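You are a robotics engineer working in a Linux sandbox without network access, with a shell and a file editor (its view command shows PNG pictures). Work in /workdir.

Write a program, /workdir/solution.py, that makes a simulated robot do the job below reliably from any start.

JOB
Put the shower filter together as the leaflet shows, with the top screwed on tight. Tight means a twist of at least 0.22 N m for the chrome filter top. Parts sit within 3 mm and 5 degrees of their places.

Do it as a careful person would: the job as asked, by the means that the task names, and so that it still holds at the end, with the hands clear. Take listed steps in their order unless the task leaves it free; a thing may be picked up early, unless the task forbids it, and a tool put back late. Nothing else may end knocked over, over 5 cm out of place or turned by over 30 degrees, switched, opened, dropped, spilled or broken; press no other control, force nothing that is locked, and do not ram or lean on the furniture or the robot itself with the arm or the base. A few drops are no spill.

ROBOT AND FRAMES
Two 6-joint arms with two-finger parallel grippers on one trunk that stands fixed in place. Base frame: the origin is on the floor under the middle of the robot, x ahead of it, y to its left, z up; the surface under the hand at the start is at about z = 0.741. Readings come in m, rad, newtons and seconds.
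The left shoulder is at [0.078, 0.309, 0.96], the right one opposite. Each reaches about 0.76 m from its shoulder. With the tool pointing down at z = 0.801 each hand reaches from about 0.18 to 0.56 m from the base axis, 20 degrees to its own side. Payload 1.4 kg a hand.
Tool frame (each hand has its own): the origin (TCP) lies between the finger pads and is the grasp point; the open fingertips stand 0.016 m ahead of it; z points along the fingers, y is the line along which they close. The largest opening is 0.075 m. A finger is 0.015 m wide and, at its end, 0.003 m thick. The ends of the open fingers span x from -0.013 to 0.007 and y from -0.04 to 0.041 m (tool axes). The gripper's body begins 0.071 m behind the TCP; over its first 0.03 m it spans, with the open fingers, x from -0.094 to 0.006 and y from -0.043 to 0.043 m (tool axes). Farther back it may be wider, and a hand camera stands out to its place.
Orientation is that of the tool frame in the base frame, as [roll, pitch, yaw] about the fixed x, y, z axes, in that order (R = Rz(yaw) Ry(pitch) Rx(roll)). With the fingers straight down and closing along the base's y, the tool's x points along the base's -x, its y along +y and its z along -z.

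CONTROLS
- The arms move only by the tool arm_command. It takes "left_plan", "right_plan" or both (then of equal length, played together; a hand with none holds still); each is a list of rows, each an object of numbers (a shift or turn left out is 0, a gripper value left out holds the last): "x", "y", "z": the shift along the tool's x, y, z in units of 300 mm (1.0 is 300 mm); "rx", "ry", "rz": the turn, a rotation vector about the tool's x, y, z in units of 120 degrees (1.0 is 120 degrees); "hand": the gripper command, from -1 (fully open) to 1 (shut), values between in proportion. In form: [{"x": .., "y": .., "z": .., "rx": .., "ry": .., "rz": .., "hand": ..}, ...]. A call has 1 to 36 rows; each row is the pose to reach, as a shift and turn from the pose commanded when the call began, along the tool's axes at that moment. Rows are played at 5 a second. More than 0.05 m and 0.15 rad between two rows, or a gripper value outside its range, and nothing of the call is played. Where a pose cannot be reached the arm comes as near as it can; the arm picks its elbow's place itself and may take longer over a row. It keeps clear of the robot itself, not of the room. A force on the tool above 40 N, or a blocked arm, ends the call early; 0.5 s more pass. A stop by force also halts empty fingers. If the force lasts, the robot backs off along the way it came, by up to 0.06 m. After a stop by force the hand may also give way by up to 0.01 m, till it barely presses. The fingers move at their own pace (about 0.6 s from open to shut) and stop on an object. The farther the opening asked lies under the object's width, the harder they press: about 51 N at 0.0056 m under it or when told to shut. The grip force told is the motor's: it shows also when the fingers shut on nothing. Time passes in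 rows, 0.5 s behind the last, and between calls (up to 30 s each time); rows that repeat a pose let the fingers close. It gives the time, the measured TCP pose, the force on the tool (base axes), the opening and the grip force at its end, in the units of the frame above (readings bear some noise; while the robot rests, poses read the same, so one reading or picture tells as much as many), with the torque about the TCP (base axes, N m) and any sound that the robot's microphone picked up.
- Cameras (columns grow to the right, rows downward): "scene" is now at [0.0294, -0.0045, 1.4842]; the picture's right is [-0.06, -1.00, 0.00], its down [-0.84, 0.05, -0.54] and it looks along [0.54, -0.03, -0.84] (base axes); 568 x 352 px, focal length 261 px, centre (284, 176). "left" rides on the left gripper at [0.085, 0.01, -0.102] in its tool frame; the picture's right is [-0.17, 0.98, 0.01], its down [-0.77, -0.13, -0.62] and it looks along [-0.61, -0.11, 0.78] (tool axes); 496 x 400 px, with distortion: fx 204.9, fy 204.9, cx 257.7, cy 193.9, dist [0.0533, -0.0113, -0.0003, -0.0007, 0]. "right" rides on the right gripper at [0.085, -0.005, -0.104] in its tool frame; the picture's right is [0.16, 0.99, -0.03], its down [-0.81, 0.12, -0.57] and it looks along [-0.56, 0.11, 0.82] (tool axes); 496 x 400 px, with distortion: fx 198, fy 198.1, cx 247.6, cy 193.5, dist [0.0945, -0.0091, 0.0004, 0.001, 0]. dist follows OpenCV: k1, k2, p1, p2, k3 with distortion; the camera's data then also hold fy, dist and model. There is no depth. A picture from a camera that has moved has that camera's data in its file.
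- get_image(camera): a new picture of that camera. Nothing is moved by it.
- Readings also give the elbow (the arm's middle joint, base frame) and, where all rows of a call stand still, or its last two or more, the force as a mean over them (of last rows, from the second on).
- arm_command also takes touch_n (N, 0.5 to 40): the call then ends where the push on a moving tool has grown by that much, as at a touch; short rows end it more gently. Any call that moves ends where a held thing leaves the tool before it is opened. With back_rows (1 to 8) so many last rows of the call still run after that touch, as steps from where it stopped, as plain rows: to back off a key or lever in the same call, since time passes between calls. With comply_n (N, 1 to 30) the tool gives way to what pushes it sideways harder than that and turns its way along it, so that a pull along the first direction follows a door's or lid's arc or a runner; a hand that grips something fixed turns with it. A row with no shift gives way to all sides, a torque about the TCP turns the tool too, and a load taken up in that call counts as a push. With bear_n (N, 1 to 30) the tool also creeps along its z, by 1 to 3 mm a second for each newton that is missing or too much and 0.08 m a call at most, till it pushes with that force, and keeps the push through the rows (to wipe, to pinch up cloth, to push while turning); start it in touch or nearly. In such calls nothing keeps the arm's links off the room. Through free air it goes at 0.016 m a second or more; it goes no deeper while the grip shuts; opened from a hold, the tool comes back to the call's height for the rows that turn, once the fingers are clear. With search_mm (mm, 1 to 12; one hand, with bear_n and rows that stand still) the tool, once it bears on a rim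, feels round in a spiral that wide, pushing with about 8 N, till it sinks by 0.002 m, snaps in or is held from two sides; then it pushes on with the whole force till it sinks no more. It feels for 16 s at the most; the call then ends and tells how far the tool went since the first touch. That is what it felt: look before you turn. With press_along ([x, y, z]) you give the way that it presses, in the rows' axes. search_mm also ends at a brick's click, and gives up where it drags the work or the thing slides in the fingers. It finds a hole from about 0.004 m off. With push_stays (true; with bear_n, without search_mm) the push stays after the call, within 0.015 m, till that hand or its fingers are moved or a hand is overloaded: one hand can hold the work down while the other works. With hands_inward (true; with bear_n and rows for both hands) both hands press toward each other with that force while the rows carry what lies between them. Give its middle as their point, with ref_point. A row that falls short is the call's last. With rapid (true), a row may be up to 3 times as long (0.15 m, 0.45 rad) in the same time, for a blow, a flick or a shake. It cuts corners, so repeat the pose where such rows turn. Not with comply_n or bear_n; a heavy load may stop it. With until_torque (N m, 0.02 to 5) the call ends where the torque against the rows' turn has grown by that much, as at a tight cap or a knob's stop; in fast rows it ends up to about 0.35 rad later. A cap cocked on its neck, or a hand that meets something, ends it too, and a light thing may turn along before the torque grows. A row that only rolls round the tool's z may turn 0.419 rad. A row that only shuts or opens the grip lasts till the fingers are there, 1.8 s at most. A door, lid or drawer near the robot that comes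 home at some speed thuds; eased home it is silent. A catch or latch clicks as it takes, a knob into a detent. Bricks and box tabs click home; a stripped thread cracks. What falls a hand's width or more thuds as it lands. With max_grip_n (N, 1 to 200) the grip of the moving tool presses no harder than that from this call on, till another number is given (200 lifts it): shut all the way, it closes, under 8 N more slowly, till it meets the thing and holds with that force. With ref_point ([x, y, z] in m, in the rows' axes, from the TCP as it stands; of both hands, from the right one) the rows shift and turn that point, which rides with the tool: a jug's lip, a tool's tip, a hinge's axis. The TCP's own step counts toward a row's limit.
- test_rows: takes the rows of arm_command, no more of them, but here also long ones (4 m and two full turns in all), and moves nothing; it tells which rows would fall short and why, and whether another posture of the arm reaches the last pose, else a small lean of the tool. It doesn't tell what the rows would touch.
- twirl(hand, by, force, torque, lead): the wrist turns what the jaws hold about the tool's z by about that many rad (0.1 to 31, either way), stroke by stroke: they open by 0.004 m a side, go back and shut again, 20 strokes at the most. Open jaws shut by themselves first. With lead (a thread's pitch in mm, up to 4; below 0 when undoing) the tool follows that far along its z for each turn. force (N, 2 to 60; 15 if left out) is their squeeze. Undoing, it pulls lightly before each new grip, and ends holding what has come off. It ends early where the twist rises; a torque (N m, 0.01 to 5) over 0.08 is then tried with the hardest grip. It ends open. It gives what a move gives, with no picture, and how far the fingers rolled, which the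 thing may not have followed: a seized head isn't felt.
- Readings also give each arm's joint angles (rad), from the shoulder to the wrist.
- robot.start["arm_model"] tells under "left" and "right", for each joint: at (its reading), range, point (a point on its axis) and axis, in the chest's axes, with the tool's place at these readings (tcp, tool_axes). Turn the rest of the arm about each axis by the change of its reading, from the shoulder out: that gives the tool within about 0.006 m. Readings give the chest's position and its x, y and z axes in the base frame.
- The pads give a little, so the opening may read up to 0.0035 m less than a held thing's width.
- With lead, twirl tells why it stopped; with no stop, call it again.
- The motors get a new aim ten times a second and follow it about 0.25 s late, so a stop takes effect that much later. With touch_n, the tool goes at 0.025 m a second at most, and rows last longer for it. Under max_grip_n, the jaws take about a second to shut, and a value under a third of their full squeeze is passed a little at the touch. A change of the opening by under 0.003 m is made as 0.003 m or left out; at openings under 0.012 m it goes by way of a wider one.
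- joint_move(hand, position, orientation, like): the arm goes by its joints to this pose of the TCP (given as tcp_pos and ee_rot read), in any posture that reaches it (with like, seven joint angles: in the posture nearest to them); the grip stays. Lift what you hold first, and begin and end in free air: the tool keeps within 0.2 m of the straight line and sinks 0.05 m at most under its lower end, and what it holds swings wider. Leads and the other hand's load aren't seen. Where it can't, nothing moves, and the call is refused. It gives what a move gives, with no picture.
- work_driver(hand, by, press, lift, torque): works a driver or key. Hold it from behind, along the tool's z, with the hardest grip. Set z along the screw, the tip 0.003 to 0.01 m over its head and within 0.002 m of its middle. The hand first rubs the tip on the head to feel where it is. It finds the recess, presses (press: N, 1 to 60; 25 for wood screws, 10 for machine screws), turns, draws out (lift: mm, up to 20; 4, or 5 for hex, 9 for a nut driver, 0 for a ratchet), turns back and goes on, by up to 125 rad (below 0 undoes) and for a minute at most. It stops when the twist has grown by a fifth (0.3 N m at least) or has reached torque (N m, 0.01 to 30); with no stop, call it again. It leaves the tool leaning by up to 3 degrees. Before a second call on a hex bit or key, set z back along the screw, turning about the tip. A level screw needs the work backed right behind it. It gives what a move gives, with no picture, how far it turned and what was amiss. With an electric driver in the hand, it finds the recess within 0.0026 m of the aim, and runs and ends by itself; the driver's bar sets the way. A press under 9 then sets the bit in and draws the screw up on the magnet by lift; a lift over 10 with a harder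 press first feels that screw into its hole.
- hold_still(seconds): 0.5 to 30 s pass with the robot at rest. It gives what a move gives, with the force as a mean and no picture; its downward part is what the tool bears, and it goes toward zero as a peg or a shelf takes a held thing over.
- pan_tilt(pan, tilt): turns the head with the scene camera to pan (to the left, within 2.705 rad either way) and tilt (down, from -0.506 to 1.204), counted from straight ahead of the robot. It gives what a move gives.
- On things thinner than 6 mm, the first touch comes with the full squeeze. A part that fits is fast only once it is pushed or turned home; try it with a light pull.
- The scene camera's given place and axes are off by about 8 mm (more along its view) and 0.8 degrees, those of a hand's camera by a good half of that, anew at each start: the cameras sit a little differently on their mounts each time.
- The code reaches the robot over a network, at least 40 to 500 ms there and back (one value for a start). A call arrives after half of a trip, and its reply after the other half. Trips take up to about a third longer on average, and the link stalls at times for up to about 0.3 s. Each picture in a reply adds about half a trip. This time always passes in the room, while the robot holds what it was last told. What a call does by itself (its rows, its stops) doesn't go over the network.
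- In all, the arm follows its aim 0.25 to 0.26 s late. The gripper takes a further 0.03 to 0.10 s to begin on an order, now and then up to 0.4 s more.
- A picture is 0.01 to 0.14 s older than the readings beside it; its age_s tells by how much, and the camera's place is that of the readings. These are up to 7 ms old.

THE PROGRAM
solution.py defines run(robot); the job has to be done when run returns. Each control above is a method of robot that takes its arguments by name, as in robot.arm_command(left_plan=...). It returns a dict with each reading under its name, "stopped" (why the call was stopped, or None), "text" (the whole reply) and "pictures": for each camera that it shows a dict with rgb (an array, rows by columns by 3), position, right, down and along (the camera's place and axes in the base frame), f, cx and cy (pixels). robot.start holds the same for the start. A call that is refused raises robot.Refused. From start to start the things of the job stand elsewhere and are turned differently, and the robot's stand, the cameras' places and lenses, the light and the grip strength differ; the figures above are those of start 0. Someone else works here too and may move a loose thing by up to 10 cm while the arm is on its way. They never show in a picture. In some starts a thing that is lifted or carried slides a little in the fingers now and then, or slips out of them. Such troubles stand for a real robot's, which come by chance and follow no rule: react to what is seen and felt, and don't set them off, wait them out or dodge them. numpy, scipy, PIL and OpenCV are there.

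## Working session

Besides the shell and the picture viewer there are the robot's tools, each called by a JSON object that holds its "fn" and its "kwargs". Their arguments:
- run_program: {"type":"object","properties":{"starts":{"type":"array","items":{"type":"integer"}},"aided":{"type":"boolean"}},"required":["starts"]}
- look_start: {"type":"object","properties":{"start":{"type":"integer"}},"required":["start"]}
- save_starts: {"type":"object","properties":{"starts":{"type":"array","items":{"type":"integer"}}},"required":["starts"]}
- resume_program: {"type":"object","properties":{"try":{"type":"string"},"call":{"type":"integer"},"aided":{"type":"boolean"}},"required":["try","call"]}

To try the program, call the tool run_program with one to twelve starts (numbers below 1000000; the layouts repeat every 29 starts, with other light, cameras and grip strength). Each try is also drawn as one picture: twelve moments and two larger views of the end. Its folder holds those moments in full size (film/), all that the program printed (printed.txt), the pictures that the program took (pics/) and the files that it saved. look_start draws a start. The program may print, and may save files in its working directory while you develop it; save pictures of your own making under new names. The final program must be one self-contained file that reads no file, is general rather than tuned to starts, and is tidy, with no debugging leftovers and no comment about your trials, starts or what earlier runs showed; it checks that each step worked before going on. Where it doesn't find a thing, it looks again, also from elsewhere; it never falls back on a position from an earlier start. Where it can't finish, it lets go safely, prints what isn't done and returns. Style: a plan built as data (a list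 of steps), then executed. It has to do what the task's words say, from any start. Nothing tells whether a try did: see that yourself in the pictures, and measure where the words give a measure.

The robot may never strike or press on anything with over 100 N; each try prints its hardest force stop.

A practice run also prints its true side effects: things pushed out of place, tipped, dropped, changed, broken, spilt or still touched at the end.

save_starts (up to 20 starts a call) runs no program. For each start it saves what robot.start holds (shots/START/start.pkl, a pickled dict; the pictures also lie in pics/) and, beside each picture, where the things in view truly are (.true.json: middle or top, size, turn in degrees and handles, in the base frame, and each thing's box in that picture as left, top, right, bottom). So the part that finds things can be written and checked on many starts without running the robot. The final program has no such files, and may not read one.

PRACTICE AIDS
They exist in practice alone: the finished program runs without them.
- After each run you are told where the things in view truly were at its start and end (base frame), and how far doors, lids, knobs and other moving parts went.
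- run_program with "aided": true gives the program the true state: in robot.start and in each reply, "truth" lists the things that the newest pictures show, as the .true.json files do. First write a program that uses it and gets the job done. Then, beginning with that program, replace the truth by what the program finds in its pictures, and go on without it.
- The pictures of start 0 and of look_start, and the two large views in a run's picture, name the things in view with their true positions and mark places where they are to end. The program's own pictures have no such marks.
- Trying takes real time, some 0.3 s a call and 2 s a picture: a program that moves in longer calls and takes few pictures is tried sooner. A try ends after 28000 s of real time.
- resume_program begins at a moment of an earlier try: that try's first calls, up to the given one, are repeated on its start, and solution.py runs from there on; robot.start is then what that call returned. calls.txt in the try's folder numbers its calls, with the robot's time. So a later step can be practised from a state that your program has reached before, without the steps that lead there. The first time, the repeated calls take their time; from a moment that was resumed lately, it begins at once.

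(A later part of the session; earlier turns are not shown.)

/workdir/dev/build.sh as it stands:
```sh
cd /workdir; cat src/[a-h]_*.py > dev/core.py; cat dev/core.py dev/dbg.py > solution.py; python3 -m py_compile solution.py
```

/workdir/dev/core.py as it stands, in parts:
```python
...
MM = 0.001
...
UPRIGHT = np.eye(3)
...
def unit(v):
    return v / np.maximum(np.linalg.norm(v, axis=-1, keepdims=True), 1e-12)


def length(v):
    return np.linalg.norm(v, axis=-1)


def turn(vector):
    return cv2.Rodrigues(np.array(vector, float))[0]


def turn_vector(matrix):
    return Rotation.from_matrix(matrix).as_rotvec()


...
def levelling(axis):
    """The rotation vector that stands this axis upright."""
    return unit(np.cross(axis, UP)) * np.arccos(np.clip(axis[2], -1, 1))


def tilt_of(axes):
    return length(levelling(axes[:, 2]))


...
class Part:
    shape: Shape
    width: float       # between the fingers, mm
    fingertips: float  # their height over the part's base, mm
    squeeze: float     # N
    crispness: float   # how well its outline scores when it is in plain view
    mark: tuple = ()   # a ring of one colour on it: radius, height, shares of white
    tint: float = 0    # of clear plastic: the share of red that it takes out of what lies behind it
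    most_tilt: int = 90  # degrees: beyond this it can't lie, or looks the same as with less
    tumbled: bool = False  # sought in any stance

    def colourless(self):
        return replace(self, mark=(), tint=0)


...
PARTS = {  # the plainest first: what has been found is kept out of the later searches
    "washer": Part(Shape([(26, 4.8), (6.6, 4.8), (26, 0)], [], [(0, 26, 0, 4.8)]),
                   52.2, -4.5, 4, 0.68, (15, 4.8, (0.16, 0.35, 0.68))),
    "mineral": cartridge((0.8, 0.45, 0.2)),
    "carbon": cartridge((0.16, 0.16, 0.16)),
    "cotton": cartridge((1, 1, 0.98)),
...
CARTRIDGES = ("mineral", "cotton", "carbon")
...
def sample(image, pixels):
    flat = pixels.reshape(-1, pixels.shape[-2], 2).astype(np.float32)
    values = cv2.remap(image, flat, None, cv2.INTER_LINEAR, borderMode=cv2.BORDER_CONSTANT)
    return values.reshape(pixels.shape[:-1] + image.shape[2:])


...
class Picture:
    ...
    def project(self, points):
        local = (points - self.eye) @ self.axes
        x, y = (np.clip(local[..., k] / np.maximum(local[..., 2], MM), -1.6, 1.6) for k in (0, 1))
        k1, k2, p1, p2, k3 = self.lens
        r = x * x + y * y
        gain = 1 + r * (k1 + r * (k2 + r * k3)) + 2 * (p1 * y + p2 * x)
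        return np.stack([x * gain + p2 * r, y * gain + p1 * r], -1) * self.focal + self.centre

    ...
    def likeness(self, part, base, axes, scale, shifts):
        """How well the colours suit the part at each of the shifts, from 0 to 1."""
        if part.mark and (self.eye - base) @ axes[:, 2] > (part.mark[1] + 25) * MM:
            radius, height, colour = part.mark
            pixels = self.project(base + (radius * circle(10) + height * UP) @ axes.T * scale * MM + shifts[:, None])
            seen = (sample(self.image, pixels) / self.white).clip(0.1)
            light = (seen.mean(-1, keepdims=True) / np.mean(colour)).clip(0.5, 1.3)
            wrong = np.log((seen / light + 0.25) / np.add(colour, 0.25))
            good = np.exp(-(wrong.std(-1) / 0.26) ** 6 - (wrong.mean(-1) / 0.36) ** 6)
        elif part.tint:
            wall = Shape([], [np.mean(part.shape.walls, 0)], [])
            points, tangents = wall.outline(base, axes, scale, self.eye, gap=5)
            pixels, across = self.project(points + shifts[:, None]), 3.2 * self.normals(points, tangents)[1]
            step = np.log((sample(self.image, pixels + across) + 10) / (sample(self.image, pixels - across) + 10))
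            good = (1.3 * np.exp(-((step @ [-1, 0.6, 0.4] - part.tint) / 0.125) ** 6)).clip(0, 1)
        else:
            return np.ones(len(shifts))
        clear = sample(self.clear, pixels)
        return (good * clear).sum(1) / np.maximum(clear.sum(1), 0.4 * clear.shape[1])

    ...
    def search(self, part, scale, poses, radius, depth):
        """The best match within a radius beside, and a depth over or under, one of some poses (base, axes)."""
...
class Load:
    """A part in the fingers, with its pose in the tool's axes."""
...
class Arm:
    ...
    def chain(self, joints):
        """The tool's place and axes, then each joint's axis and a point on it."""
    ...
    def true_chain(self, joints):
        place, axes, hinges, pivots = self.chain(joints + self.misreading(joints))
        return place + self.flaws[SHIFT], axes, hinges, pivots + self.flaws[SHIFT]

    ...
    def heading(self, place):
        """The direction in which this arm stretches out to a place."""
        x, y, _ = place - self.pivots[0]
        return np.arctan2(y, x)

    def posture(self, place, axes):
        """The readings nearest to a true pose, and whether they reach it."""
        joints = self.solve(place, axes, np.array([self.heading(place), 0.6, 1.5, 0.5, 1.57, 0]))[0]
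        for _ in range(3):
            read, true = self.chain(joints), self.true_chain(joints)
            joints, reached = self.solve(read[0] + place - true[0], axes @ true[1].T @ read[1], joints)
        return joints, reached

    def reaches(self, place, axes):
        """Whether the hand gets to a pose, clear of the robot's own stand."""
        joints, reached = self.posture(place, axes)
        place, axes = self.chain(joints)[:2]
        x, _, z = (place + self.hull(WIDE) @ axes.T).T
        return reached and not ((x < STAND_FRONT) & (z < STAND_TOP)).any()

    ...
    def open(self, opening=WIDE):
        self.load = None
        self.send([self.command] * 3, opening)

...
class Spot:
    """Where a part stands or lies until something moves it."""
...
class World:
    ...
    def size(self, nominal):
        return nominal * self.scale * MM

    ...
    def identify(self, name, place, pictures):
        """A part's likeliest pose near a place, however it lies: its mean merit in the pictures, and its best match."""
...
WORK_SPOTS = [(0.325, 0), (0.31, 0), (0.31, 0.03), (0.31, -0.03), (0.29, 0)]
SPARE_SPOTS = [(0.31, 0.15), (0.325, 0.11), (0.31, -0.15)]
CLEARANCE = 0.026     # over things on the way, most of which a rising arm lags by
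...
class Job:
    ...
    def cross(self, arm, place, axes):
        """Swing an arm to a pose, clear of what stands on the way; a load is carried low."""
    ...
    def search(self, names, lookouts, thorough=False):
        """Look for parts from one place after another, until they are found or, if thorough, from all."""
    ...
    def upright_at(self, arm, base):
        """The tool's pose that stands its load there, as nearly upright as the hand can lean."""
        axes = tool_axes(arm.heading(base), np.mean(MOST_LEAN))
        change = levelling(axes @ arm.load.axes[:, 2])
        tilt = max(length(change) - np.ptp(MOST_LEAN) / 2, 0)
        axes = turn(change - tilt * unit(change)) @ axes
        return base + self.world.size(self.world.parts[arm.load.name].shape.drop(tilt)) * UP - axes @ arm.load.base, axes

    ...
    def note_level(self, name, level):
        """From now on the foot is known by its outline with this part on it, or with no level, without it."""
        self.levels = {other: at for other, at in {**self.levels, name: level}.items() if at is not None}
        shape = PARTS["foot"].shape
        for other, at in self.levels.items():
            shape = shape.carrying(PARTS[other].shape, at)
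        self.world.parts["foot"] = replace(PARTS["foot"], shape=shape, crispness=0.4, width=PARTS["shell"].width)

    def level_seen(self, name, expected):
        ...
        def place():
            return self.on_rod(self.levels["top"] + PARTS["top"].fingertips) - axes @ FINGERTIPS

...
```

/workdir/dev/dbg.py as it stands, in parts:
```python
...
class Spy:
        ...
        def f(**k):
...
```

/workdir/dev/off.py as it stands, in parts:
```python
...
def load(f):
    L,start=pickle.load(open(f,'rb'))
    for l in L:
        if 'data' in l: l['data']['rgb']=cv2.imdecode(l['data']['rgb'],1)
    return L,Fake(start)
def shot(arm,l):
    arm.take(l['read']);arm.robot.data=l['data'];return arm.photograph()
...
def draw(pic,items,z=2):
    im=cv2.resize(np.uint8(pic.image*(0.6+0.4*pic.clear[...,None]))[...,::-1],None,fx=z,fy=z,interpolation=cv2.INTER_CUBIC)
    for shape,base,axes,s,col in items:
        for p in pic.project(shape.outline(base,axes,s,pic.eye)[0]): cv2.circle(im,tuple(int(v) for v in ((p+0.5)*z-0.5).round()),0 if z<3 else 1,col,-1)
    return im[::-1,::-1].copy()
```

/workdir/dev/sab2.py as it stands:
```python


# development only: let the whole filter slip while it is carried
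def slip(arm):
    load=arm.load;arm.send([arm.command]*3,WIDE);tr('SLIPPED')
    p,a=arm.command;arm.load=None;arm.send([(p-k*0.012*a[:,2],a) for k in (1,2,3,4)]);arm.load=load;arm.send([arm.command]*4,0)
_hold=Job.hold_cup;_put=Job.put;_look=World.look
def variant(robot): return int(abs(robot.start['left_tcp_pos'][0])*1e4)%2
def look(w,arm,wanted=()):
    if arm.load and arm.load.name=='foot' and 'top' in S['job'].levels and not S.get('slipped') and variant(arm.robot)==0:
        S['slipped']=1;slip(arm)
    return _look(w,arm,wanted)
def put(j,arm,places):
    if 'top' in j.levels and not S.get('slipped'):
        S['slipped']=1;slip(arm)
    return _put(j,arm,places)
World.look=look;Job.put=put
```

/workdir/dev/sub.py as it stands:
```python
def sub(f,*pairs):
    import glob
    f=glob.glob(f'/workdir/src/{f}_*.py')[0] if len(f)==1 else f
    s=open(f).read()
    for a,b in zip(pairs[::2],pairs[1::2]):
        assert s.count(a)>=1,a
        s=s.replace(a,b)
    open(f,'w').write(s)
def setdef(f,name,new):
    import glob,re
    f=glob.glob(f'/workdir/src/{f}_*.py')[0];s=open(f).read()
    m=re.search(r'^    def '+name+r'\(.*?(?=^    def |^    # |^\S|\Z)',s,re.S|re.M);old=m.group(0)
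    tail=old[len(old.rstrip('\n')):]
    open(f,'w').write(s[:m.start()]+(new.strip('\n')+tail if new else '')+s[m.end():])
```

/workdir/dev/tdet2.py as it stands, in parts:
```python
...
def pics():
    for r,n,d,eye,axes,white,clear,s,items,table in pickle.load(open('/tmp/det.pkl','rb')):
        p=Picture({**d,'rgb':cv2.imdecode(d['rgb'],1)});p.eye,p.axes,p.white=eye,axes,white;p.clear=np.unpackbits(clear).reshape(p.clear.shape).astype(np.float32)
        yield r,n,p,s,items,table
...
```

View /workdir/view/a.png

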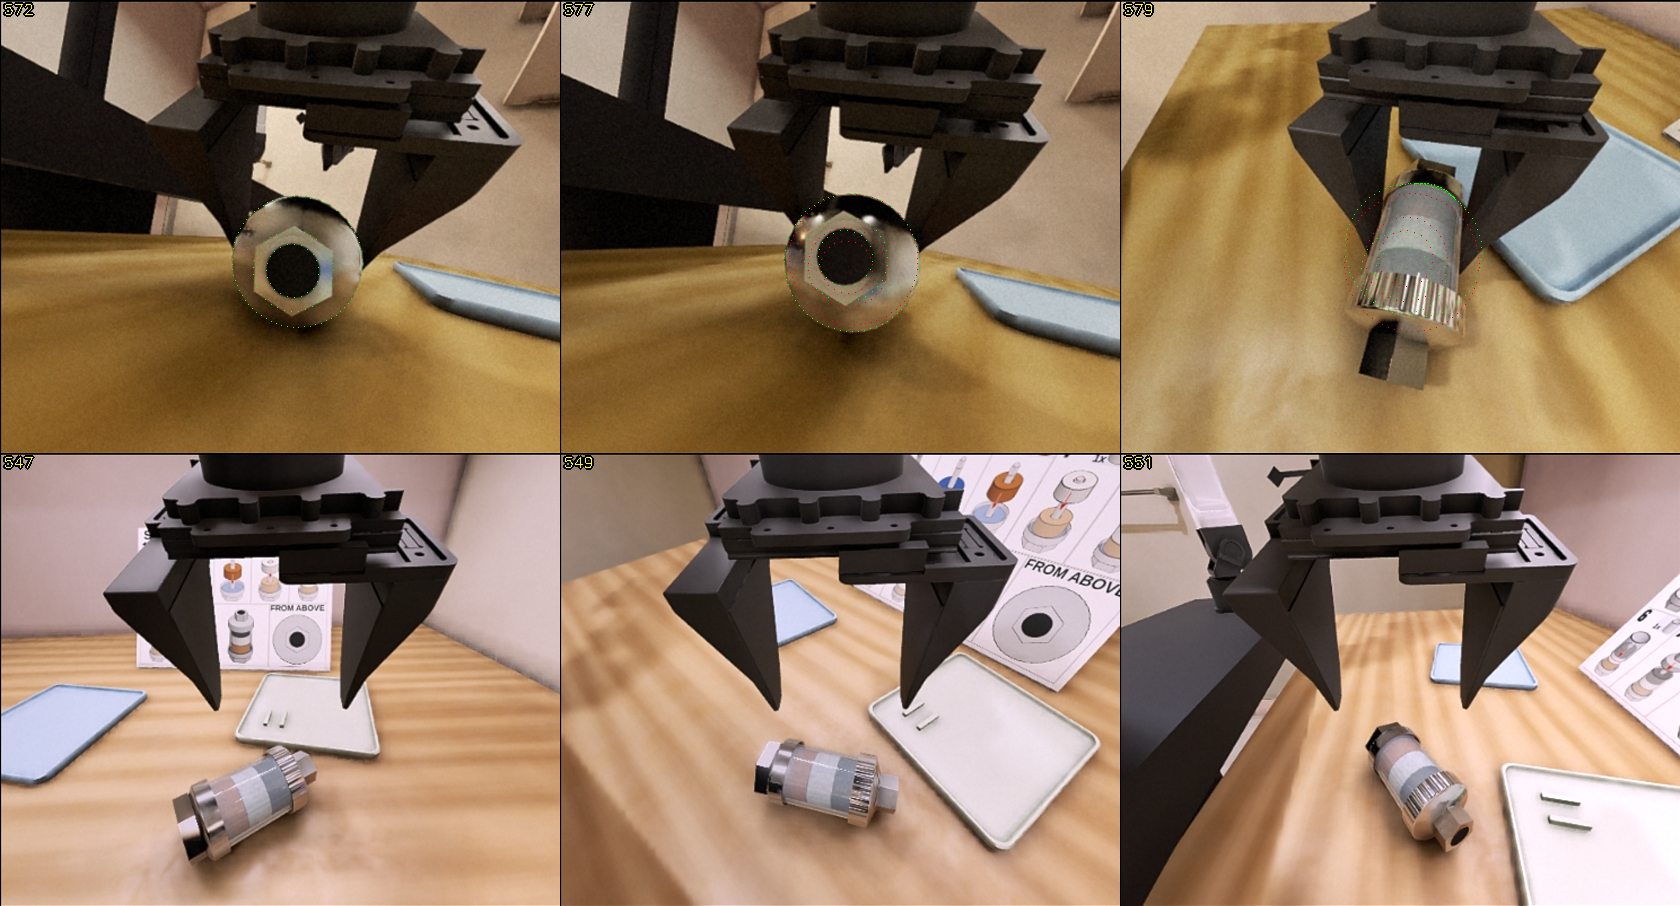

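```bash
cd /workdir && export OMP_NUM_THREADS=1; cat dev/off.py; python3 - <<'E'
exec(open('dev/sub.py').read())
setdef('e','solve','''
    def solve(self, place, axes, joints, free=False):
        """The joint angles nearest to a pose, and whether they reach it; at a limit, the axes give way."""
        low, high = (-np.inf, np.inf) if free else self.limits
        for _ in range(40):
            at, facing, hinges, pivots = self.chain(joints)
            error = np.r_[place - at, 0.05 * turn_vector(axes @ facing.T)]
            slope = np.c_[np.cross(hinges, at - pivots), 0.05 * hinges]
            for _ in range(3):
                step = np.linalg.solve(slope @ slope.T + (2e-5 + 0.02 * length(error)) * np.eye(6), slope @ error)
                slope[(joints <= low) & (step < 0) | (joints >= high) & (step > 0)] = 0
            if abs(step).max() < 2e-5:
                break
            joints = (joints + step * min(1, 0.4 / abs(step).max())).clip(low, high)
        return joints, length(error) < 0.2 * MM
''')
E
cp dev/core.py /tmp/core_old.py; sh dev/build.sh; cat > dev/tik.py <<'E'
import time
O={};N={}
for G,f in((O,'/tmp/core_old.py'),(N,'dev/core.py')):
    exec(open(f).read(),G);exec(open('dev/off.py').read(),G)
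    G['a']=G['Arm'](G['Fake'](G['pickle'].load(open('runs/028_start8/log.pkl','rb'))[1]),'right')
import numpy as np
rng=np.random.default_rng(0);R=[]
for i in range(600):
    p=np.array([rng.uniform(.2,.68),rng.uniform(-.45,.1),rng.uniform(.76,1.0)]);a=N['a']
    ax=N['tool_axes'](a.heading(p)+rng.uniform(-1.8,1.8),rng.uniform(-.55,.85));r=[]
    for G in(O,N):
        t=time.time();q,ok=G['a'].posture(p,ax);t=time.time()-t;at,f=G['a'].true_chain(q)[:2]
        r+=[ok,np.linalg.norm(at-p),np.linalg.norm(N['turn_vector'](f.T@ax)),t];G['q']=q
    R.append(r+[abs(O['q']-N['q']).max()])
R=np.array(R);np.set_printoptions(precision=4,suppress=True)
print('ok',R[:,0].sum(),R[:,4].sum(),(R[:,0]>R[:,4]).sum(),'time',R[:,[3,7]].mean(0))
b=R[(R[:,0]*R[:,4])>0];print('both',b[:,[1,2,5,6,8]].max(0))
b=R[R[:,4]==0];print(np.percentile(b[:,[1,2,5,6]],[25,50,75,95,100],axis=0));print(R[R[:,0]>R[:,4]])
E
python3 dev/tik.py
```

```text
# offline replay helpers
import pickle,time,sys,glob
np.set_printoptions(precision=3, suppress=True, linewidth=190)
class Fake:
    def __init__(s,start): s.start=start
    def get_image(s,camera): return {'pictures':{camera:s.data}}
def load(f):
    L,start=pickle.load(open(f,'rb'))
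    for l in L:
        if 'data' in l: l['data']['rgb']=cv2.imdecode(l['data']['rgb'],1)
    return L,Fake(start)
def shot(arm,l):
    arm.take(l['read']);arm.robot.data=l['data'];return arm.photograph()
def truth(L):
    T={}
    for l in L[::-1]: T.update(l.get('T',{}))
    return T
def tbase(t): return np.array(t['centre'])-UP*t['size'][2]/2
def draw(pic,items,z=2):
    im=cv2.resize(np.uint8(pic.image*(0.6+0.4*pic.clear[...,None]))[...,::-1],None,fx=z,fy=z,interpolation=cv2.INTER_CUBIC)
    for shape,base,axes,s,col in items:
        for p in pic.project(shape.outline(base,axes,s,pic.eye)[0]): cv2.circle(im,tuple(int(v) for v in ((p+0.5)*z-0.5).round()),0 if z<3 else 1,col,-1)
    return im[::-1,::-1].copy()
ok 364.0 364.0 0 time [0.0124 0.0043]
both [0.     0.     0.     0.     0.0004]
[[0.0834 0.0927 0.0011 0.1092]
 [0.1657 0.1968 0.0024 0.241 ]
 [0.266  0.3309 0.0046 0.4503]
 [0.3794 0.5276 0.0081 0.7352]
 [0.5084 0.8033 0.0135 1.2534]]
[]
```

```bash
cd /workdir && export OMP_NUM_THREADS=1; python3 - <<'E'
exec(open('dev/core.py').read());exec(open('dev/off.py').read())
L,rb=load('runs/045_start28/log.pkl');job=Job(rb);a=job.right;shot(a,[l for l in L if l['cam']=='right'][0])
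for base,lean in (([-28.3,.7,63],-.66),([-39,.7,56],-.8),([5,0,15],-.7),([60,0,35],1.02)):
    a.load=Load('foot',.05,np.array(base)*MM,turn([0,np.pi+lean,0]),np.zeros(3),UPRIGHT);print(a.load.lean)
    for x in (.26,.28,.30,.325,.35):
        o=''
        for y in (0,.05,.1,.15,.2,.25,.3):
            p,ax=job.upright_at(a,np.array([x,-y,.741]));q,ok=a.posture(p,ax);o+=' %3d%s'%(np.degrees(length(turn_vector(a.true_chain(q)[1].T@ax))),' ' if a.reaches(p,ax) else '*')
        print(x,o)
E
cat > dev/tid.py <<'E'
# tid.py RUN... : replay identify
exec(open('dev/core.py').read());exec(open('dev/off.py').read())
for d in sorted(sum((glob.glob('runs/'+r.replace('_','_start')+'*'*('_' not in r)) for r in sys.argv[2:]),[])):
    L,rb=load(d+'/log.pkl');job=Job(rb);w=job.world
    for i,l in enumerate(L):
        if 'ident' not in l or sys.argv[1] not in('all',l['ident'][0]): continue
        name,place,P,w.table,w.scale,spots,levels=l['ident'];w.parts=dict(PARTS);job.levels=levels
        if levels: job.note_level('washer',levels['washer'])
        w.spots={k:Spot(b,a,0,0) for k,(b,a) in spots.items()};pics=[]
        for m,(e,ax,wh,cl) in zip(L[i+1-len(P):],P):
            p=Picture(m['data']);p.eye,p.axes,p.white=e,ax,wh;p.clear=np.unpackbits(cl).reshape(p.clear.shape).astype(np.float32);pics.append(p)
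        t=time.time();merit,m=w.identify(name,place,pics);T=l['T'][name];c=m.base+w.size(PARTS[name].shape.height/2)*m.axes[:,2]
        o=''
        if name=='foot' and 'top' in levels: o='dir %.2f'%(unit(np.subtract(l['T']['top']['centre'],T['centre']))@m.axes[:,2])
        print(d[5:],l['n'],name,'off %3d'%(length(place[:2]-T['centre'][:2])*1000),'m%3d'%(merit*100),'err %3d'%(length(c-T['centre'])*1000),'t%d/%d'%(np.degrees(tilt_of(m.axes)),T['tilt']),o,'%.0fs'%(time.time()-t),flush=True)
E
python3 dev/tid.py foot 045
```

```text
-0.6600000000000003
0.26    8*   2*   0    0    0    0    0 
0.28   10*   4*   0    0    0    0    0 
0.3   13*   6*   0*   0    0    0    0 
0.325   15*   9*   4*   0    0    0    0 
0.35   18*  12*   7*   3*   0    0    0 
-0.7999999999999999
0.26    7*   0    0    0    0    0    0 
0.28    9*   2*   0    0    0    0    0 
0.3   11*   4*   0    0    0    0    0 
0.325   13*   7*   2*   0    0    0    0 
0.35   16*  10*   5*   1*   0    0    0 
-0.7000000000000003
0.26    5*   0    0    0    0    0    0 
0.28    7*   0*   0    0    0    0    0 
0.3   10*   3*   0    0    0    0    0 
0.325   13*   6*   0*   0    0    0    0 
0.35   16*   9*   4*   0    0    0    0 
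1.0199999999999994
0.26    0    0*   3*  10*  15*  18*  20*
0.28    0    0    0*   7*  12*  15*  16*
0.3    0    0    0    3*   8*  11*  12*
0.325    0    0    0    0    3*   6*   7*
0.35    0    0    0    0    0    1*   2*
045_start0 530 foot off  36 m 68 err   5 t92/90 dir 1.00 45s
045_start0 536 foot off  44 m 59 err  13 t93/90 dir -1.00 48s
045_start0 543 foot off  95 m 27 err  60 t42/90 dir -0.49 46s
045_start0 572 foot off   8 m108 err   1 t0/0 dir 1.00 47s
045_start1 525 foot off  42 m 76 err  11 t90/91 dir 1.00 45s
045_start1 552 foot off   6 m109 err  12 t1/0 dir 1.00 47s
045_start18 539 foot off  31 m 69 err   9 t91/90 dir 1.00 46s
045_start18 545 foot off  89 m 25 err  58 t20/90 dir -0.03 45s
045_start18 551 foot off  47 m 74 err  21 t92/90 dir -1.00 45s
045_start28 551 foot off  35 m 69 err   5 t86/90 dir 1.00 38s
045_start28 557 foot off  88 m 27 err  61 t110/90 dir 0.93 38s
045_start28 563 foot off  62 m 34 err  38 t92/90 dir 1.00 39s
Still running in the background as job /tmp/bash_jobs.1000/74e7121901cc (pid 10049).
```

```bash
cd /workdir && export OMP_NUM_THREADS=1; cat /tmp/bash_jobs.1000/74e7121901cc/stdout | tail -2; cat > /tmp/t1.py <<'E'
exec(open('dev/core.py').read());exec(open('dev/off.py').read());ims=[]
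for d in sorted(glob.glob('runs/045*')):
    L,rb=load(d+'/log.pkl');job=Job(rb);w=job.world
    for i,l in enumerate(L):
        if 'ident' not in l or l['ident'][0]!='foot': continue
        name,place,P,w.table,w.scale,spots,levels=l['ident'];w.parts=dict(PARTS);job.levels=levels;T=l['T'][name]
        if T['tilt']<45 or length(place[:2]-T['centre'][:2])>0.07: continue
        job.note_level('washer',levels['washer']);pics=[]
        for m,(e,ax,wh,cl) in zip(L[i+1-len(P):],P):
            p=Picture(m['data']);p.eye,p.axes,p.white=e,ax,wh;p.clear=np.unpackbits(cl).reshape(p.clear.shape).astype(np.float32);pics.append(p)
        u=unit(np.subtract(l['T']['top']['centre'],T['centre']));mid=T['centre']+u*0.0105;o=''
        for tum in (True,False):
          part=replace(w.parts['foot'],tumbled=tum)
          for sg in (1,-1):
            ax=turn(-levelling(sg*u));M=[]
            for p in pics:
                m=p.search(part,w.scale,[(mid-sg*u*0.0625,ax)],0.015,0.01);m=p.search(part,w.scale,[(m.base,m.axes)],0.008,0.008);M.append(m)
                if not tum and p is pics[1] and len(ims)<6:
                    im=draw(p,[(part.shape,m.base,m.axes,w.scale,(0,255,0))],4);c=(np.array([496,400])-p.project(mid))*4;ims.append(cv2.getRectSubPix(im,(640,480),tuple(c)))
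            o+=' | '+' '.join('%3d'%(m.merit*100) for m in M)
        print(d[5:],l['n'],o,flush=True)
cv2.imwrite('view/a.png',np.vstack([np.hstack(ims[0::2]),np.hstack(ims[1::2])]))
E
python3 /tmp/t1.py
```

```text
045_start28 563 foot off  62 m 34 err  38 t92/90 dir 1.00 39s
045_start28 593 foot off  66 m 85 err   4 t90/90 dir 1.00 47s
045_start0 530  |  59  58  94 |  60  55  81 |  59  59  96 |  60  55  85
045_start0 536  |  65  45  76 |  55  49  80 |  67  45  80 |  56  50  84
045_start1 525  |  70  68  89 |  61  57  74 |  71  70  94 |  61  57  78
045_start18 539  |  59  59  88 |  60  67  86 |  58  65  91 |  60  74  89
045_start18 551  |  58  60 100 |  61  54  89 |  58  60 103 |  61  52  94
045_start28 551  |  50  62  91 |  54  62  87 |  47  65  95 |  52  62  92
045_start28 563  |  75  61  45 |  64  55  52 |  79  64  48 |  66  56  55
045_start28 593  |  86  75  99 |  74  52  86 |  87  76 100 |  76  51  89
```

View /workdir/view/a.png

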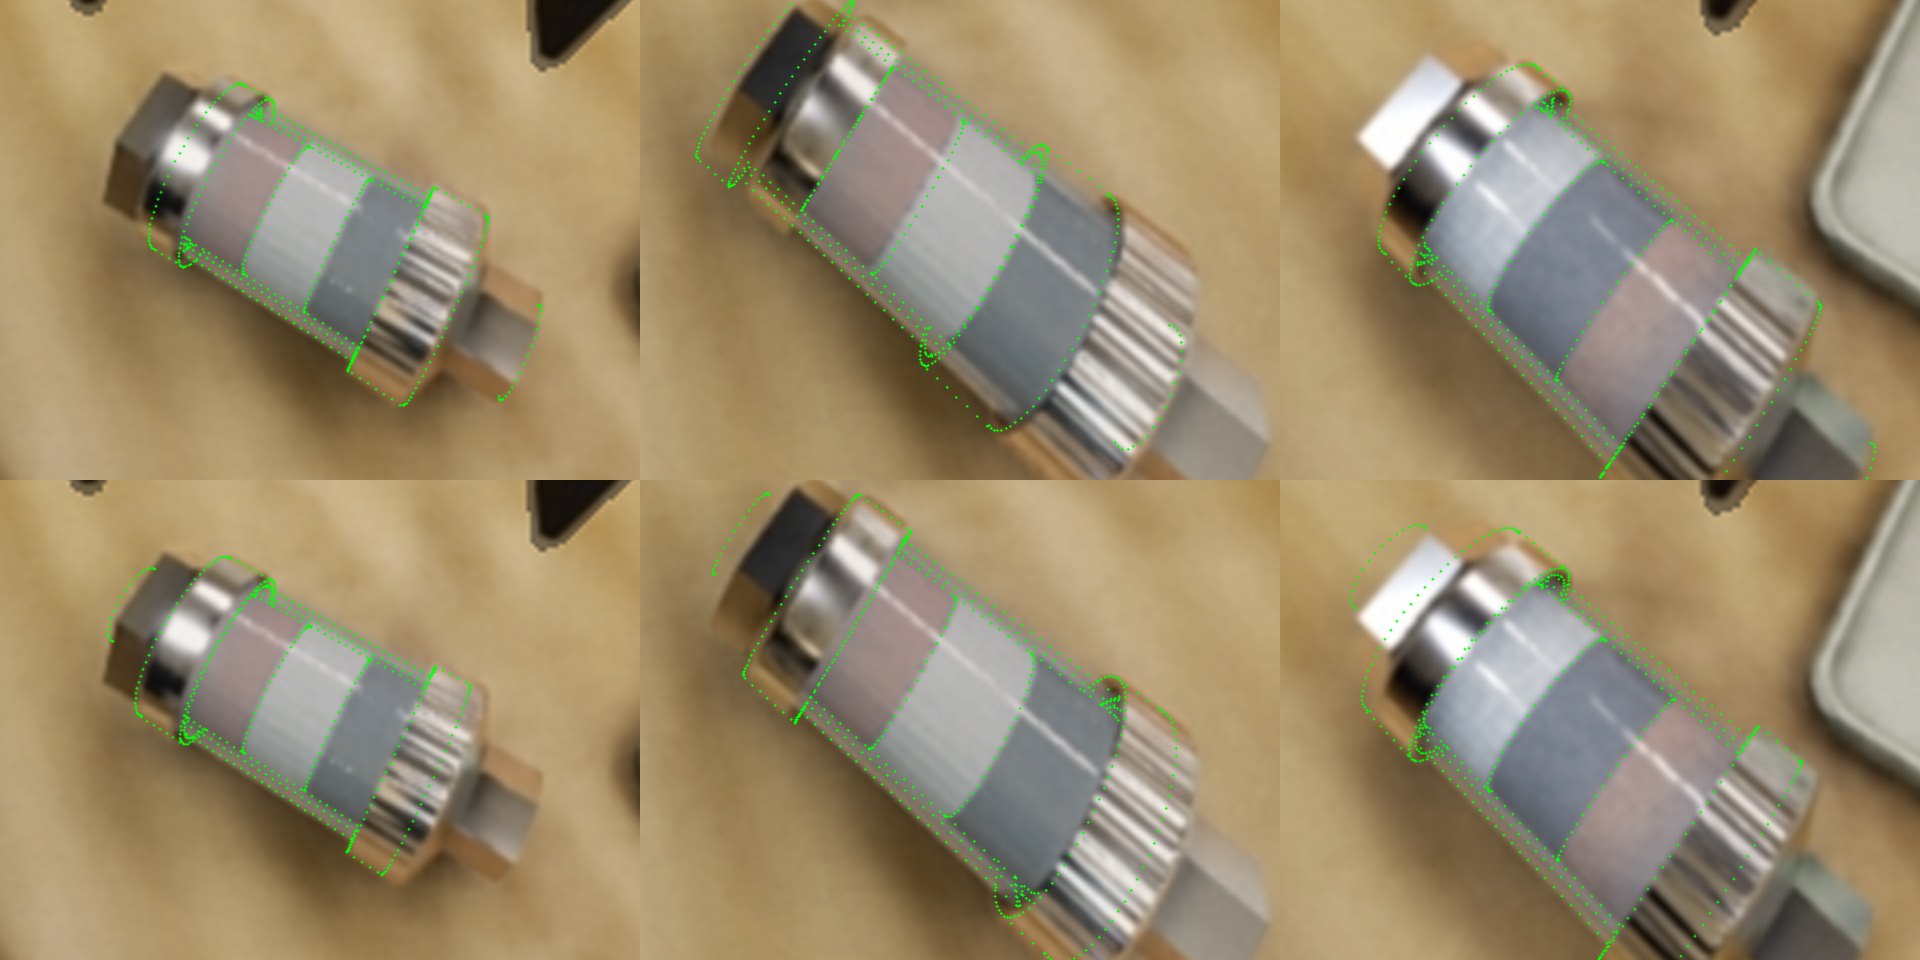

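```bash
cd /workdir && export OMP_NUM_THREADS=1; python3 - <<'E'
exec(open('dev/sub.py').read())
sub('b','''    most_tilt: int''','''    bands: tuple = ()  # of the whole filter: the heights of the three cartridges' middles
    most_tilt: int''')
sub('c','''        else:
            return np.ones(len(shifts))
''','''        elif part.bands and axes[2, 2] < 0.5 and abs(unit(self.eye - base) @ axes[:, 2]) < 0.8:
            side = unit(np.cross(axes[:, 2], self.eye - base))
            middles = 21 * np.cross(side, axes[:, 2]) + np.outer(part.bands, axes[:, 2])
            points = base + (middles[:, None, None] + np.outer((-9, -3, 3, 9), side)) * scale * MM + shifts[:, None]
            pixels = self.project(points[0])
            mineral, cotton, carbon = np.log(sample(self.image, self.project(points)) + 10)
            good = np.where(((cotton - carbon).mean(-1) > 0.1) & ((mineral - carbon) @ [1, 0, -1] > 0.05), 1, 0.5)
        else:
            return np.ones(len(shifts))
''')
sub('g','''        self.world.parts["foot"] = replace(PARTS["foot"], shape=shape, crispness=0.4, width=PARTS["shell"].width)
''','''        bands = tuple(self.levels[other] + 11 for other in CARTRIDGES if "shell" in self.levels)
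        self.world.parts["foot"] = replace(
            PARTS["foot"], shape=shape, crispness=0.4, width=PARTS["shell"].width, bands=bands)
''','SPARE_SPOTS = [(0.31, 0.15), (0.325, 0.11), (0.31, -0.15)]','SPARE_SPOTS = [(0.31, 0.15), (0.325, 0.11), (0.31, 0.2), (0.31, -0.15)]')
E
sh dev/build.sh; python3 /tmp/t1.py
```

```text
045_start0 530  |  59  58  94 |  30  27  40 |  59  59  96 |  30  27  42
045_start0 536  |  65  42  76 |  27  24  40 |  67  42  80 |  28  25  42
045_start1 525  |  70  68  89 |  53  50  63 |  71  70  94 |  53  50  66
045_start18 539  |  59  63  88 |  30  33  43 |  58  69  91 |  30  37  44
045_start18 551  |  58  60 100 |  30  27  44 |  58  60 103 |  30  26  47
045_start28 551  |  50  62  91 |  27  31  43 |  47  65  95 |  26  31  46
045_start28 563  |  65  61  34 |  32   0   7 |  69  64  36 |  33   0   7
045_start28 593  |  86  75  99 |  37  26  43 |  87  76 100 |  38  25  44
```

```bash
cd /workdir && export OMP_NUM_THREADS=1; python3 - <<'E'
exec(open('dev/sub.py').read())
sub('c','(mineral - carbon) @','(mineral - cotton) @')
E
sh dev/build.sh; python3 /tmp/t1.py; cat dev/sab2.py >> solution.py; python3 -m py_compile solution.py
```

```text
045_start0 530  |  59  58  94 |  30  27  37 |  59  59  96 |  30  27  37
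045_start0 536  |  65  42  76 |  27  24  40 |  67  42  80 |  28  25  42
045_start1 525  |  70  68  89 |  30  28  37 |  71  70  94 |  30  28  39
045_start18 539  |  59  63  88 |  30  33  43 |  58  69  91 |  30  37  44
045_start18 551  |  58  60 100 |  30  27  44 |  58  60 103 |  30  26  53
045_start28 551  |  50  62  91 |  27  31  37 |  47  65  95 |  26  31  39
045_start28 563  |  65  47  34 |  40   0   7 |  69  56  36 |  41   0   7
045_start28 593  |  86  75  99 |  37  26  42 |  87  76 100 |  38  25  44
```

{"fn": "run_program", "kwargs": {"starts": [2,3,4,5,6,7,8,9], "aided": true}}

```text
start 2: the program ran to its end; ended at 1805 s after 673 calls; force stops 0; side effects: none; picture: runs/046_start2/film.png
truly, at the start (base frame, m): chrome filter foot middle [0.407, -0.02, 0.788], turned -165.0 degrees; blue sealing washer middle [0.409, -0.213, 0.753], turned 55.0 degrees; carbon cartridge middle [0.574, 0.082, 0.754], turned 78.0 degrees; mineral cartridge middle [0.494, 0.116, 0.754], turned 173.0 degrees; cotton cartridge middle [0.518, 0.057, 0.754], turned -115.0 degrees; clear filter shell middle [0.475, -0.344, 0.775], turned 22.0 degrees; chrome filter top middle [0.378, -0.29, 0.761], turned 121.0 degrees; green filter tray middle [0.435, -0.268, 0.744], turned -106.0 degrees
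truly, at the end (base frame, m): chrome filter foot middle [0.165, -0.174, 0.766], turned 18.0 degrees; carbon cartridge middle [0.16, -0.16, 0.765], turned -162.0 degrees; mineral cartridge middle [0.167, -0.179, 0.765], turned 18.0 degrees; cotton cartridge middle [0.173, -0.199, 0.765], turned -161.0 degrees; clear filter shell middle [0.166, -0.179, 0.765], turned 18.0 degrees; chrome filter top middle [0.181, -0.221, 0.766], turned 17.0 degrees; green filter tray middle [0.435, -0.269, 0.744], turned -106.0 degrees
stand the foot where both hands reach it: the foot is no longer where it was
stand the filter on the table: the foot slipped out of the fingers
stand the filter on the table: the foot slipped out of the fingers
stand the filter on the table: the foot is no longer where it was
stand the filter on the table: the right fingers didn't get the hold they should
stand the filter on the table: the foot is no longer where it was
stand the filter on the table: the right fingers didn't get the hold they should
stand the filter on the table: the right fingers didn't get the hold they should
stand the filter on the table: the foot is no longer where it was
Not done: stand the filter on the table; take the hands away

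start 3: the program ran to its end; ended at 1313 s after 623 calls; force stops 0; side effects: none; picture: runs/046_start3/film.png
truly, at the start (base frame, m): chrome filter foot middle [0.461, 0.029, 0.799], turned 6.0 degrees; blue sealing washer middle [0.527, -0.159, 0.761], turned 86.0 degrees; carbon cartridge middle [0.545, 0.235, 0.763], turned -12.0 degrees; mineral cartridge middle [0.432, 0.272, 0.763], turned -157.0 degrees; cotton cartridge middle [0.522, 0.305, 0.763], turned -135.0 degrees; clear filter shell middle [0.54, -0.256, 0.786], turned -176.0 degrees; chrome filter top middle [0.631, -0.244, 0.771], turned 128.0 degrees; blue cartridge tray middle [0.494, 0.239, 0.752], turned -74.0 degrees
truly, at the end (base frame, m): chrome filter foot middle [0.331, -0.149, 0.799], turned -128.0 degrees; blue sealing washer middle [0.331, -0.149, 0.768], turned -3.0 degrees; carbon cartridge middle [0.331, -0.15, 0.782], turned -158.0 degrees; mineral cartridge middle [0.331, -0.15, 0.804], turned 52.0 degrees; cotton cartridge middle [0.331, -0.149, 0.826], turned 52.0 degrees; clear filter shell middle [0.331, -0.149, 0.805], turned 81.0 degrees; chrome filter top middle [0.331, -0.149, 0.853], turned -176.0 degrees; blue cartridge tray middle [0.494, 0.239, 0.752], turned -73.0 degrees; green filter tray middle [0.572, -0.196, 0.752], turned -78.0 degrees
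put on the shell: the shell is no longer where it was
put on the top: the right fingers didn't get the hold they should
stand the filter on the table: the foot slipped out of the fingers
stand the filter on the table: the right fingers didn't get the hold they should
stand the filter on the table: the right fingers didn't get the hold they should
stand the filter on the table: the right fingers didn't get the hold they should
stand the filter on the table: the right fingers didn't get the hold they should
stand the filter on the table: the right fingers didn't get the hold they should
stand the filter on the table: the right fingers didn't get the hold they should
stand the filter on the table: the filter had fallen over
Not done: stand the filter on the table; take the hands away

start 4: the program ran to its end; ended at 1217 s after 634 calls; force stops 0; side effects: none; picture: runs/046_start4/film.png
truly, at the start (base frame, m): chrome filter foot middle [0.436, 0.085, 0.798], turned 76.0 degrees; blue sealing washer middle [0.435, -0.03, 0.762], turned -51.0 degrees; mineral cartridge middle [0.421, 0.274, 0.763], turned 37.0 degrees; cotton cartridge middle [0.386, 0.363, 0.763], turned 149.0 degrees; carbon cartridge middle [0.488, 0.348, 0.763], turned 176.0 degrees; clear filter shell middle [0.503, -0.032, 0.785], turned 115.0 degrees; chrome filter top middle [0.551, -0.097, 0.771], turned -16.0 degrees; blue cartridge tray middle [0.431, 0.333, 0.753], turned -64.0 degrees; filter leaflet middle [0.719, 0.134, 0.876], turned -88.0 degrees; green filter tray middle [0.491, -0.063, 0.753], turned -73.0 degrees
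truly, at the end (base frame, m): chrome filter foot middle [0.297, -0.087, 0.776], turned 3.0 degrees; mineral cartridge middle [0.296, -0.072, 0.775], turned 4.0 degrees; cotton cartridge middle [0.298, -0.093, 0.775], turned 3.0 degrees; carbon cartridge middle [0.299, -0.114, 0.775], turned 3.0 degrees; clear filter shell middle [0.297, -0.092, 0.775], turned 3.0 degrees; chrome filter top middle [0.3, -0.138, 0.776], turned 4.0 degrees; blue cartridge tray middle [0.431, 0.333, 0.753], turned -64.0 degrees
stand the filter on the table: the foot slipped out of the fingers
stand the filter on the table: the right fingers didn't get the hold they should
stand the filter on the table: the right fingers didn't get the hold they should
stand the filter on the table: the right fingers didn't get the hold they should
stand the filter on the table: the right fingers didn't get the hold they should
stand the filter on the table: the right fingers didn't get the hold they should
stand the filter on the table: the right fingers didn't get the hold they should
stand the filter on the table: the right fingers didn't get the hold they should
Not done: stand the filter on the table; take the hands away

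start 5: the program ran to its end; ended at 1051 s after 554 calls; force stops 0; side effects: none; picture: runs/046_start5/film.png
truly, at the start (base frame, m): chrome filter foot middle [0.461, -0.041, 0.802], turned 144.0 degrees; blue sealing washer middle [0.478, -0.175, 0.762], turned -119.0 degrees; mineral cartridge middle [0.49, 0.13, 0.764], turned 82.0 degrees; cotton cartridge middle [0.569, 0.12, 0.764], turned -80.0 degrees; carbon cartridge middle [0.577, 0.193, 0.764], turned -118.0 degrees; clear filter shell middle [0.581, -0.208, 0.788], turned 82.0 degrees; chrome filter top middle [0.469, -0.27, 0.772], turned 117.0 degrees; green filter tray middle [0.524, -0.232, 0.753], turned -95.0 degrees
truly, at the end (base frame, m): chrome filter foot middle [0.313, -0.005, 0.802], turned 34.0 degrees; mineral cartridge middle [0.312, -0.005, 0.783], turned -71.0 degrees; cotton cartridge middle [0.313, -0.005, 0.806], turned 85.0 degrees; carbon cartridge middle [0.313, -0.005, 0.829], turned 87.0 degrees; clear filter shell middle [0.312, -0.005, 0.807], turned -5.0 degrees; chrome filter top middle [0.313, -0.005, 0.857], turned 65.0 degrees; green filter tray middle [0.524, -0.232, 0.753], turned -95.0 degrees; blue cartridge tray middle [0.536, 0.186, 0.753], turned -92.0 degrees
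put on the second cartridge: the cotton is no longer where it was
tighten the top: the foot slipped out of the fingers
The filter is together and its top is tight.

start 6: the program ran to its end; ended at 1074 s after 626 calls; force stops 0; side effects: none; picture: runs/046_start6/film.png
truly, at the start (base frame, m): chrome filter foot middle [0.43, -0.014, 0.786], turned -143.0 degrees; blue sealing washer middle [0.453, -0.177, 0.751], turned -64.0 degrees; mineral cartridge middle [0.459, 0.173, 0.751], turned -120.0 degrees; cotton cartridge middle [0.544, 0.156, 0.751], turned -134.0 degrees; carbon cartridge middle [0.452, 0.103, 0.751], turned 24.0 degrees; clear filter shell middle [0.539, -0.159, 0.773], turned -168.0 degrees; chrome filter top middle [0.466, -0.271, 0.759], turned 52.0 degrees; green filter tray middle [0.5, -0.229, 0.741], turned -89.0 degrees; blue cartridge tray middle [0.493, 0.171, 0.741], turned -82.0 degrees
truly, at the end (base frame, m): chrome filter foot middle [0.289, -0.097, 0.764], turned -177.0 degrees; mineral cartridge middle [0.289, -0.082, 0.763], turned -177.0 degrees; cotton cartridge middle [0.29, -0.104, 0.763], turned -177.0 degrees; carbon cartridge middle [0.291, -0.125, 0.763], turned 3.0 degrees; clear filter shell middle [0.29, -0.103, 0.763], turned -177.0 degrees; chrome filter top middle [0.292, -0.149, 0.763], turned 4.0 degrees; green filter tray middle [0.5, -0.229, 0.741], turned -89.0 degrees; blue cartridge tray middle [0.493, 0.171, 0.741], turned -82.0 degrees
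stand the filter on the table: the foot slipped out of the fingers
stand the filter on the table: the right fingers didn't get the hold they should
stand the filter on the table: the right fingers didn't get the hold they should
stand the filter on the table: the right fingers didn't get the hold they should
stand the filter on the table: the right fingers didn't get the hold they should
stand the filter on the table: the right fingers didn't get the hold they should
stand the filter on the table: the right fingers didn't get the hold they should
stand the filter on the table: the right fingers didn't get the hold they should
Not done: stand the filter on the table; take the hands away

start 7: the program ran to its end; ended at 1120 s after 560 calls; force stops 0; side effects: none; picture: runs/046_start7/film.png
truly, at the start (base frame, m): chrome filter foot middle [0.466, 0.031, 0.799], turned 20.0 degrees; blue sealing washer middle [0.524, -0.093, 0.758], turned 81.0 degrees; carbon cartridge middle [0.554, 0.265, 0.76], turned -65.0 degrees; mineral cartridge middle [0.571, 0.207, 0.76], turned 34.0 degrees; cotton cartridge middle [0.503, 0.203, 0.76], turned -79.0 degrees; clear filter shell middle [0.598, -0.195, 0.784], turned -164.0 degrees; chrome filter top middle [0.519, -0.193, 0.769], turned 45.0 degrees; blue cartridge tray middle [0.559, 0.247, 0.749], turned -91.0 degrees
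truly, at the end (base frame, m): chrome filter foot middle [0.322, -0.008, 0.799], turned 132.0 degrees; carbon cartridge middle [0.322, -0.008, 0.78], turned 67.0 degrees; mineral cartridge middle [0.322, -0.009, 0.803], turned 134.0 degrees; cotton cartridge middle [0.322, -0.009, 0.827], turned 14.0 degrees; clear filter shell middle [0.322, -0.008, 0.804], turned 2.0 degrees; chrome filter top middle [0.322, -0.008, 0.855], turned -138.0 degrees; blue cartridge tray middle [0.559, 0.247, 0.749], turned -91.0 degrees; green filter tray middle [0.558, -0.145, 0.749], turned -96.0 degrees
tighten the top: the foot slipped out of the fingers
tighten the top: the filter had fallen over
The filter is together and its top is tight.

start 8: the program ran to its end; ended at 1118 s after 601 calls; force stops 0; side effects: none; picture: runs/046_start8/film.png
truly, at the start (base frame, m): chrome filter foot middle [0.425, -0.063, 0.787], turned -137.0 degrees; blue sealing washer middle [0.464, -0.221, 0.749], turned 77.0 degrees; carbon cartridge middle [0.618, 0.212, 0.751], turned 146.0 degrees; mineral cartridge middle [0.531, 0.196, 0.751], turned -127.0 degrees; cotton cartridge middle [0.557, 0.095, 0.751], turned -48.0 degrees; clear filter shell middle [0.567, -0.256, 0.774], turned -145.0 degrees; chrome filter top middle [0.443, -0.311, 0.759], turned -72.0 degrees; green filter tray middle [0.496, -0.281, 0.74], turned -103.0 degrees
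truly, at the end (base frame, m): chrome filter foot middle [0.336, -0.001, 0.787], turned 84.0 degrees; carbon cartridge middle [0.335, -0.001, 0.77], turned -66.0 degrees; mineral cartridge middle [0.335, -0.001, 0.792], turned 53.0 degrees; cotton cartridge middle [0.336, -0.001, 0.814], turned 143.0 degrees; clear filter shell middle [0.335, -0.001, 0.793], turned 103.0 degrees; chrome filter top middle [0.336, -0.001, 0.841], turned -128.0 degrees; green filter tray middle [0.496, -0.281, 0.74], turned -103.0 degrees
put on the first cartridge: something is in the way of the left fingers
tighten the top: the foot slipped out of the fingers
tighten the top: the filter had fallen over
The filter is together and its top is tight.

start 9: the program ran to its end; ended at 1089 s after 660 calls; force stops 0; side effects: none; picture: runs/046_start9/film.png
truly, at the start (base frame, m): chrome filter foot middle [0.509, 0.121, 0.796], turned -102.0 degrees; blue sealing washer middle [0.496, -0.026, 0.762], turned 78.0 degrees; cotton cartridge middle [0.503, 0.393, 0.762], turned 72.0 degrees; carbon cartridge middle [0.504, 0.281, 0.762], turned -71.0 degrees; mineral cartridge middle [0.547, 0.317, 0.762], turned 33.0 degrees; clear filter shell middle [0.597, 0.001, 0.784], turned 133.0 degrees; chrome filter top middle [0.557, -0.093, 0.77], turned 104.0 degrees; blue cartridge tray middle [0.488, 0.343, 0.753], turned -83.0 degrees
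truly, at the end (base frame, m): chrome filter foot middle [0.294, -0.082, 0.774], turned -175.0 degrees; blue sealing washer middle [0.291, -0.053, 0.774], turned -173.0 degrees; cotton cartridge middle [0.293, -0.068, 0.774], turned 6.0 degrees; carbon cartridge middle [0.295, -0.088, 0.774], turned -174.0 degrees; mineral cartridge middle [0.297, -0.109, 0.774], turned 6.0 degrees; clear filter shell middle [0.295, -0.087, 0.774], turned -174.0 degrees; chrome filter top middle [0.299, -0.132, 0.774], turned -175.0 degrees; blue cartridge tray middle [0.488, 0.343, 0.753], turned -83.0 degrees
put on the shell: the shell won't go on
tighten the top: the foot slipped out of the fingers
tighten the top: the right fingers didn't get the hold they should
tighten the top: the right fingers didn't get the hold they should
tighten the top: the right fingers didn't get the hold they should
tighten the top: the right fingers didn't get the hold they should
tighten the top: the right fingers didn't get the hold they should
tighten the top: the right fingers didn't get the hold they should
tighten the top: the right fingers didn't get the hold they should
Not done: tighten the top; stand the filter on the table; take the hands away
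```

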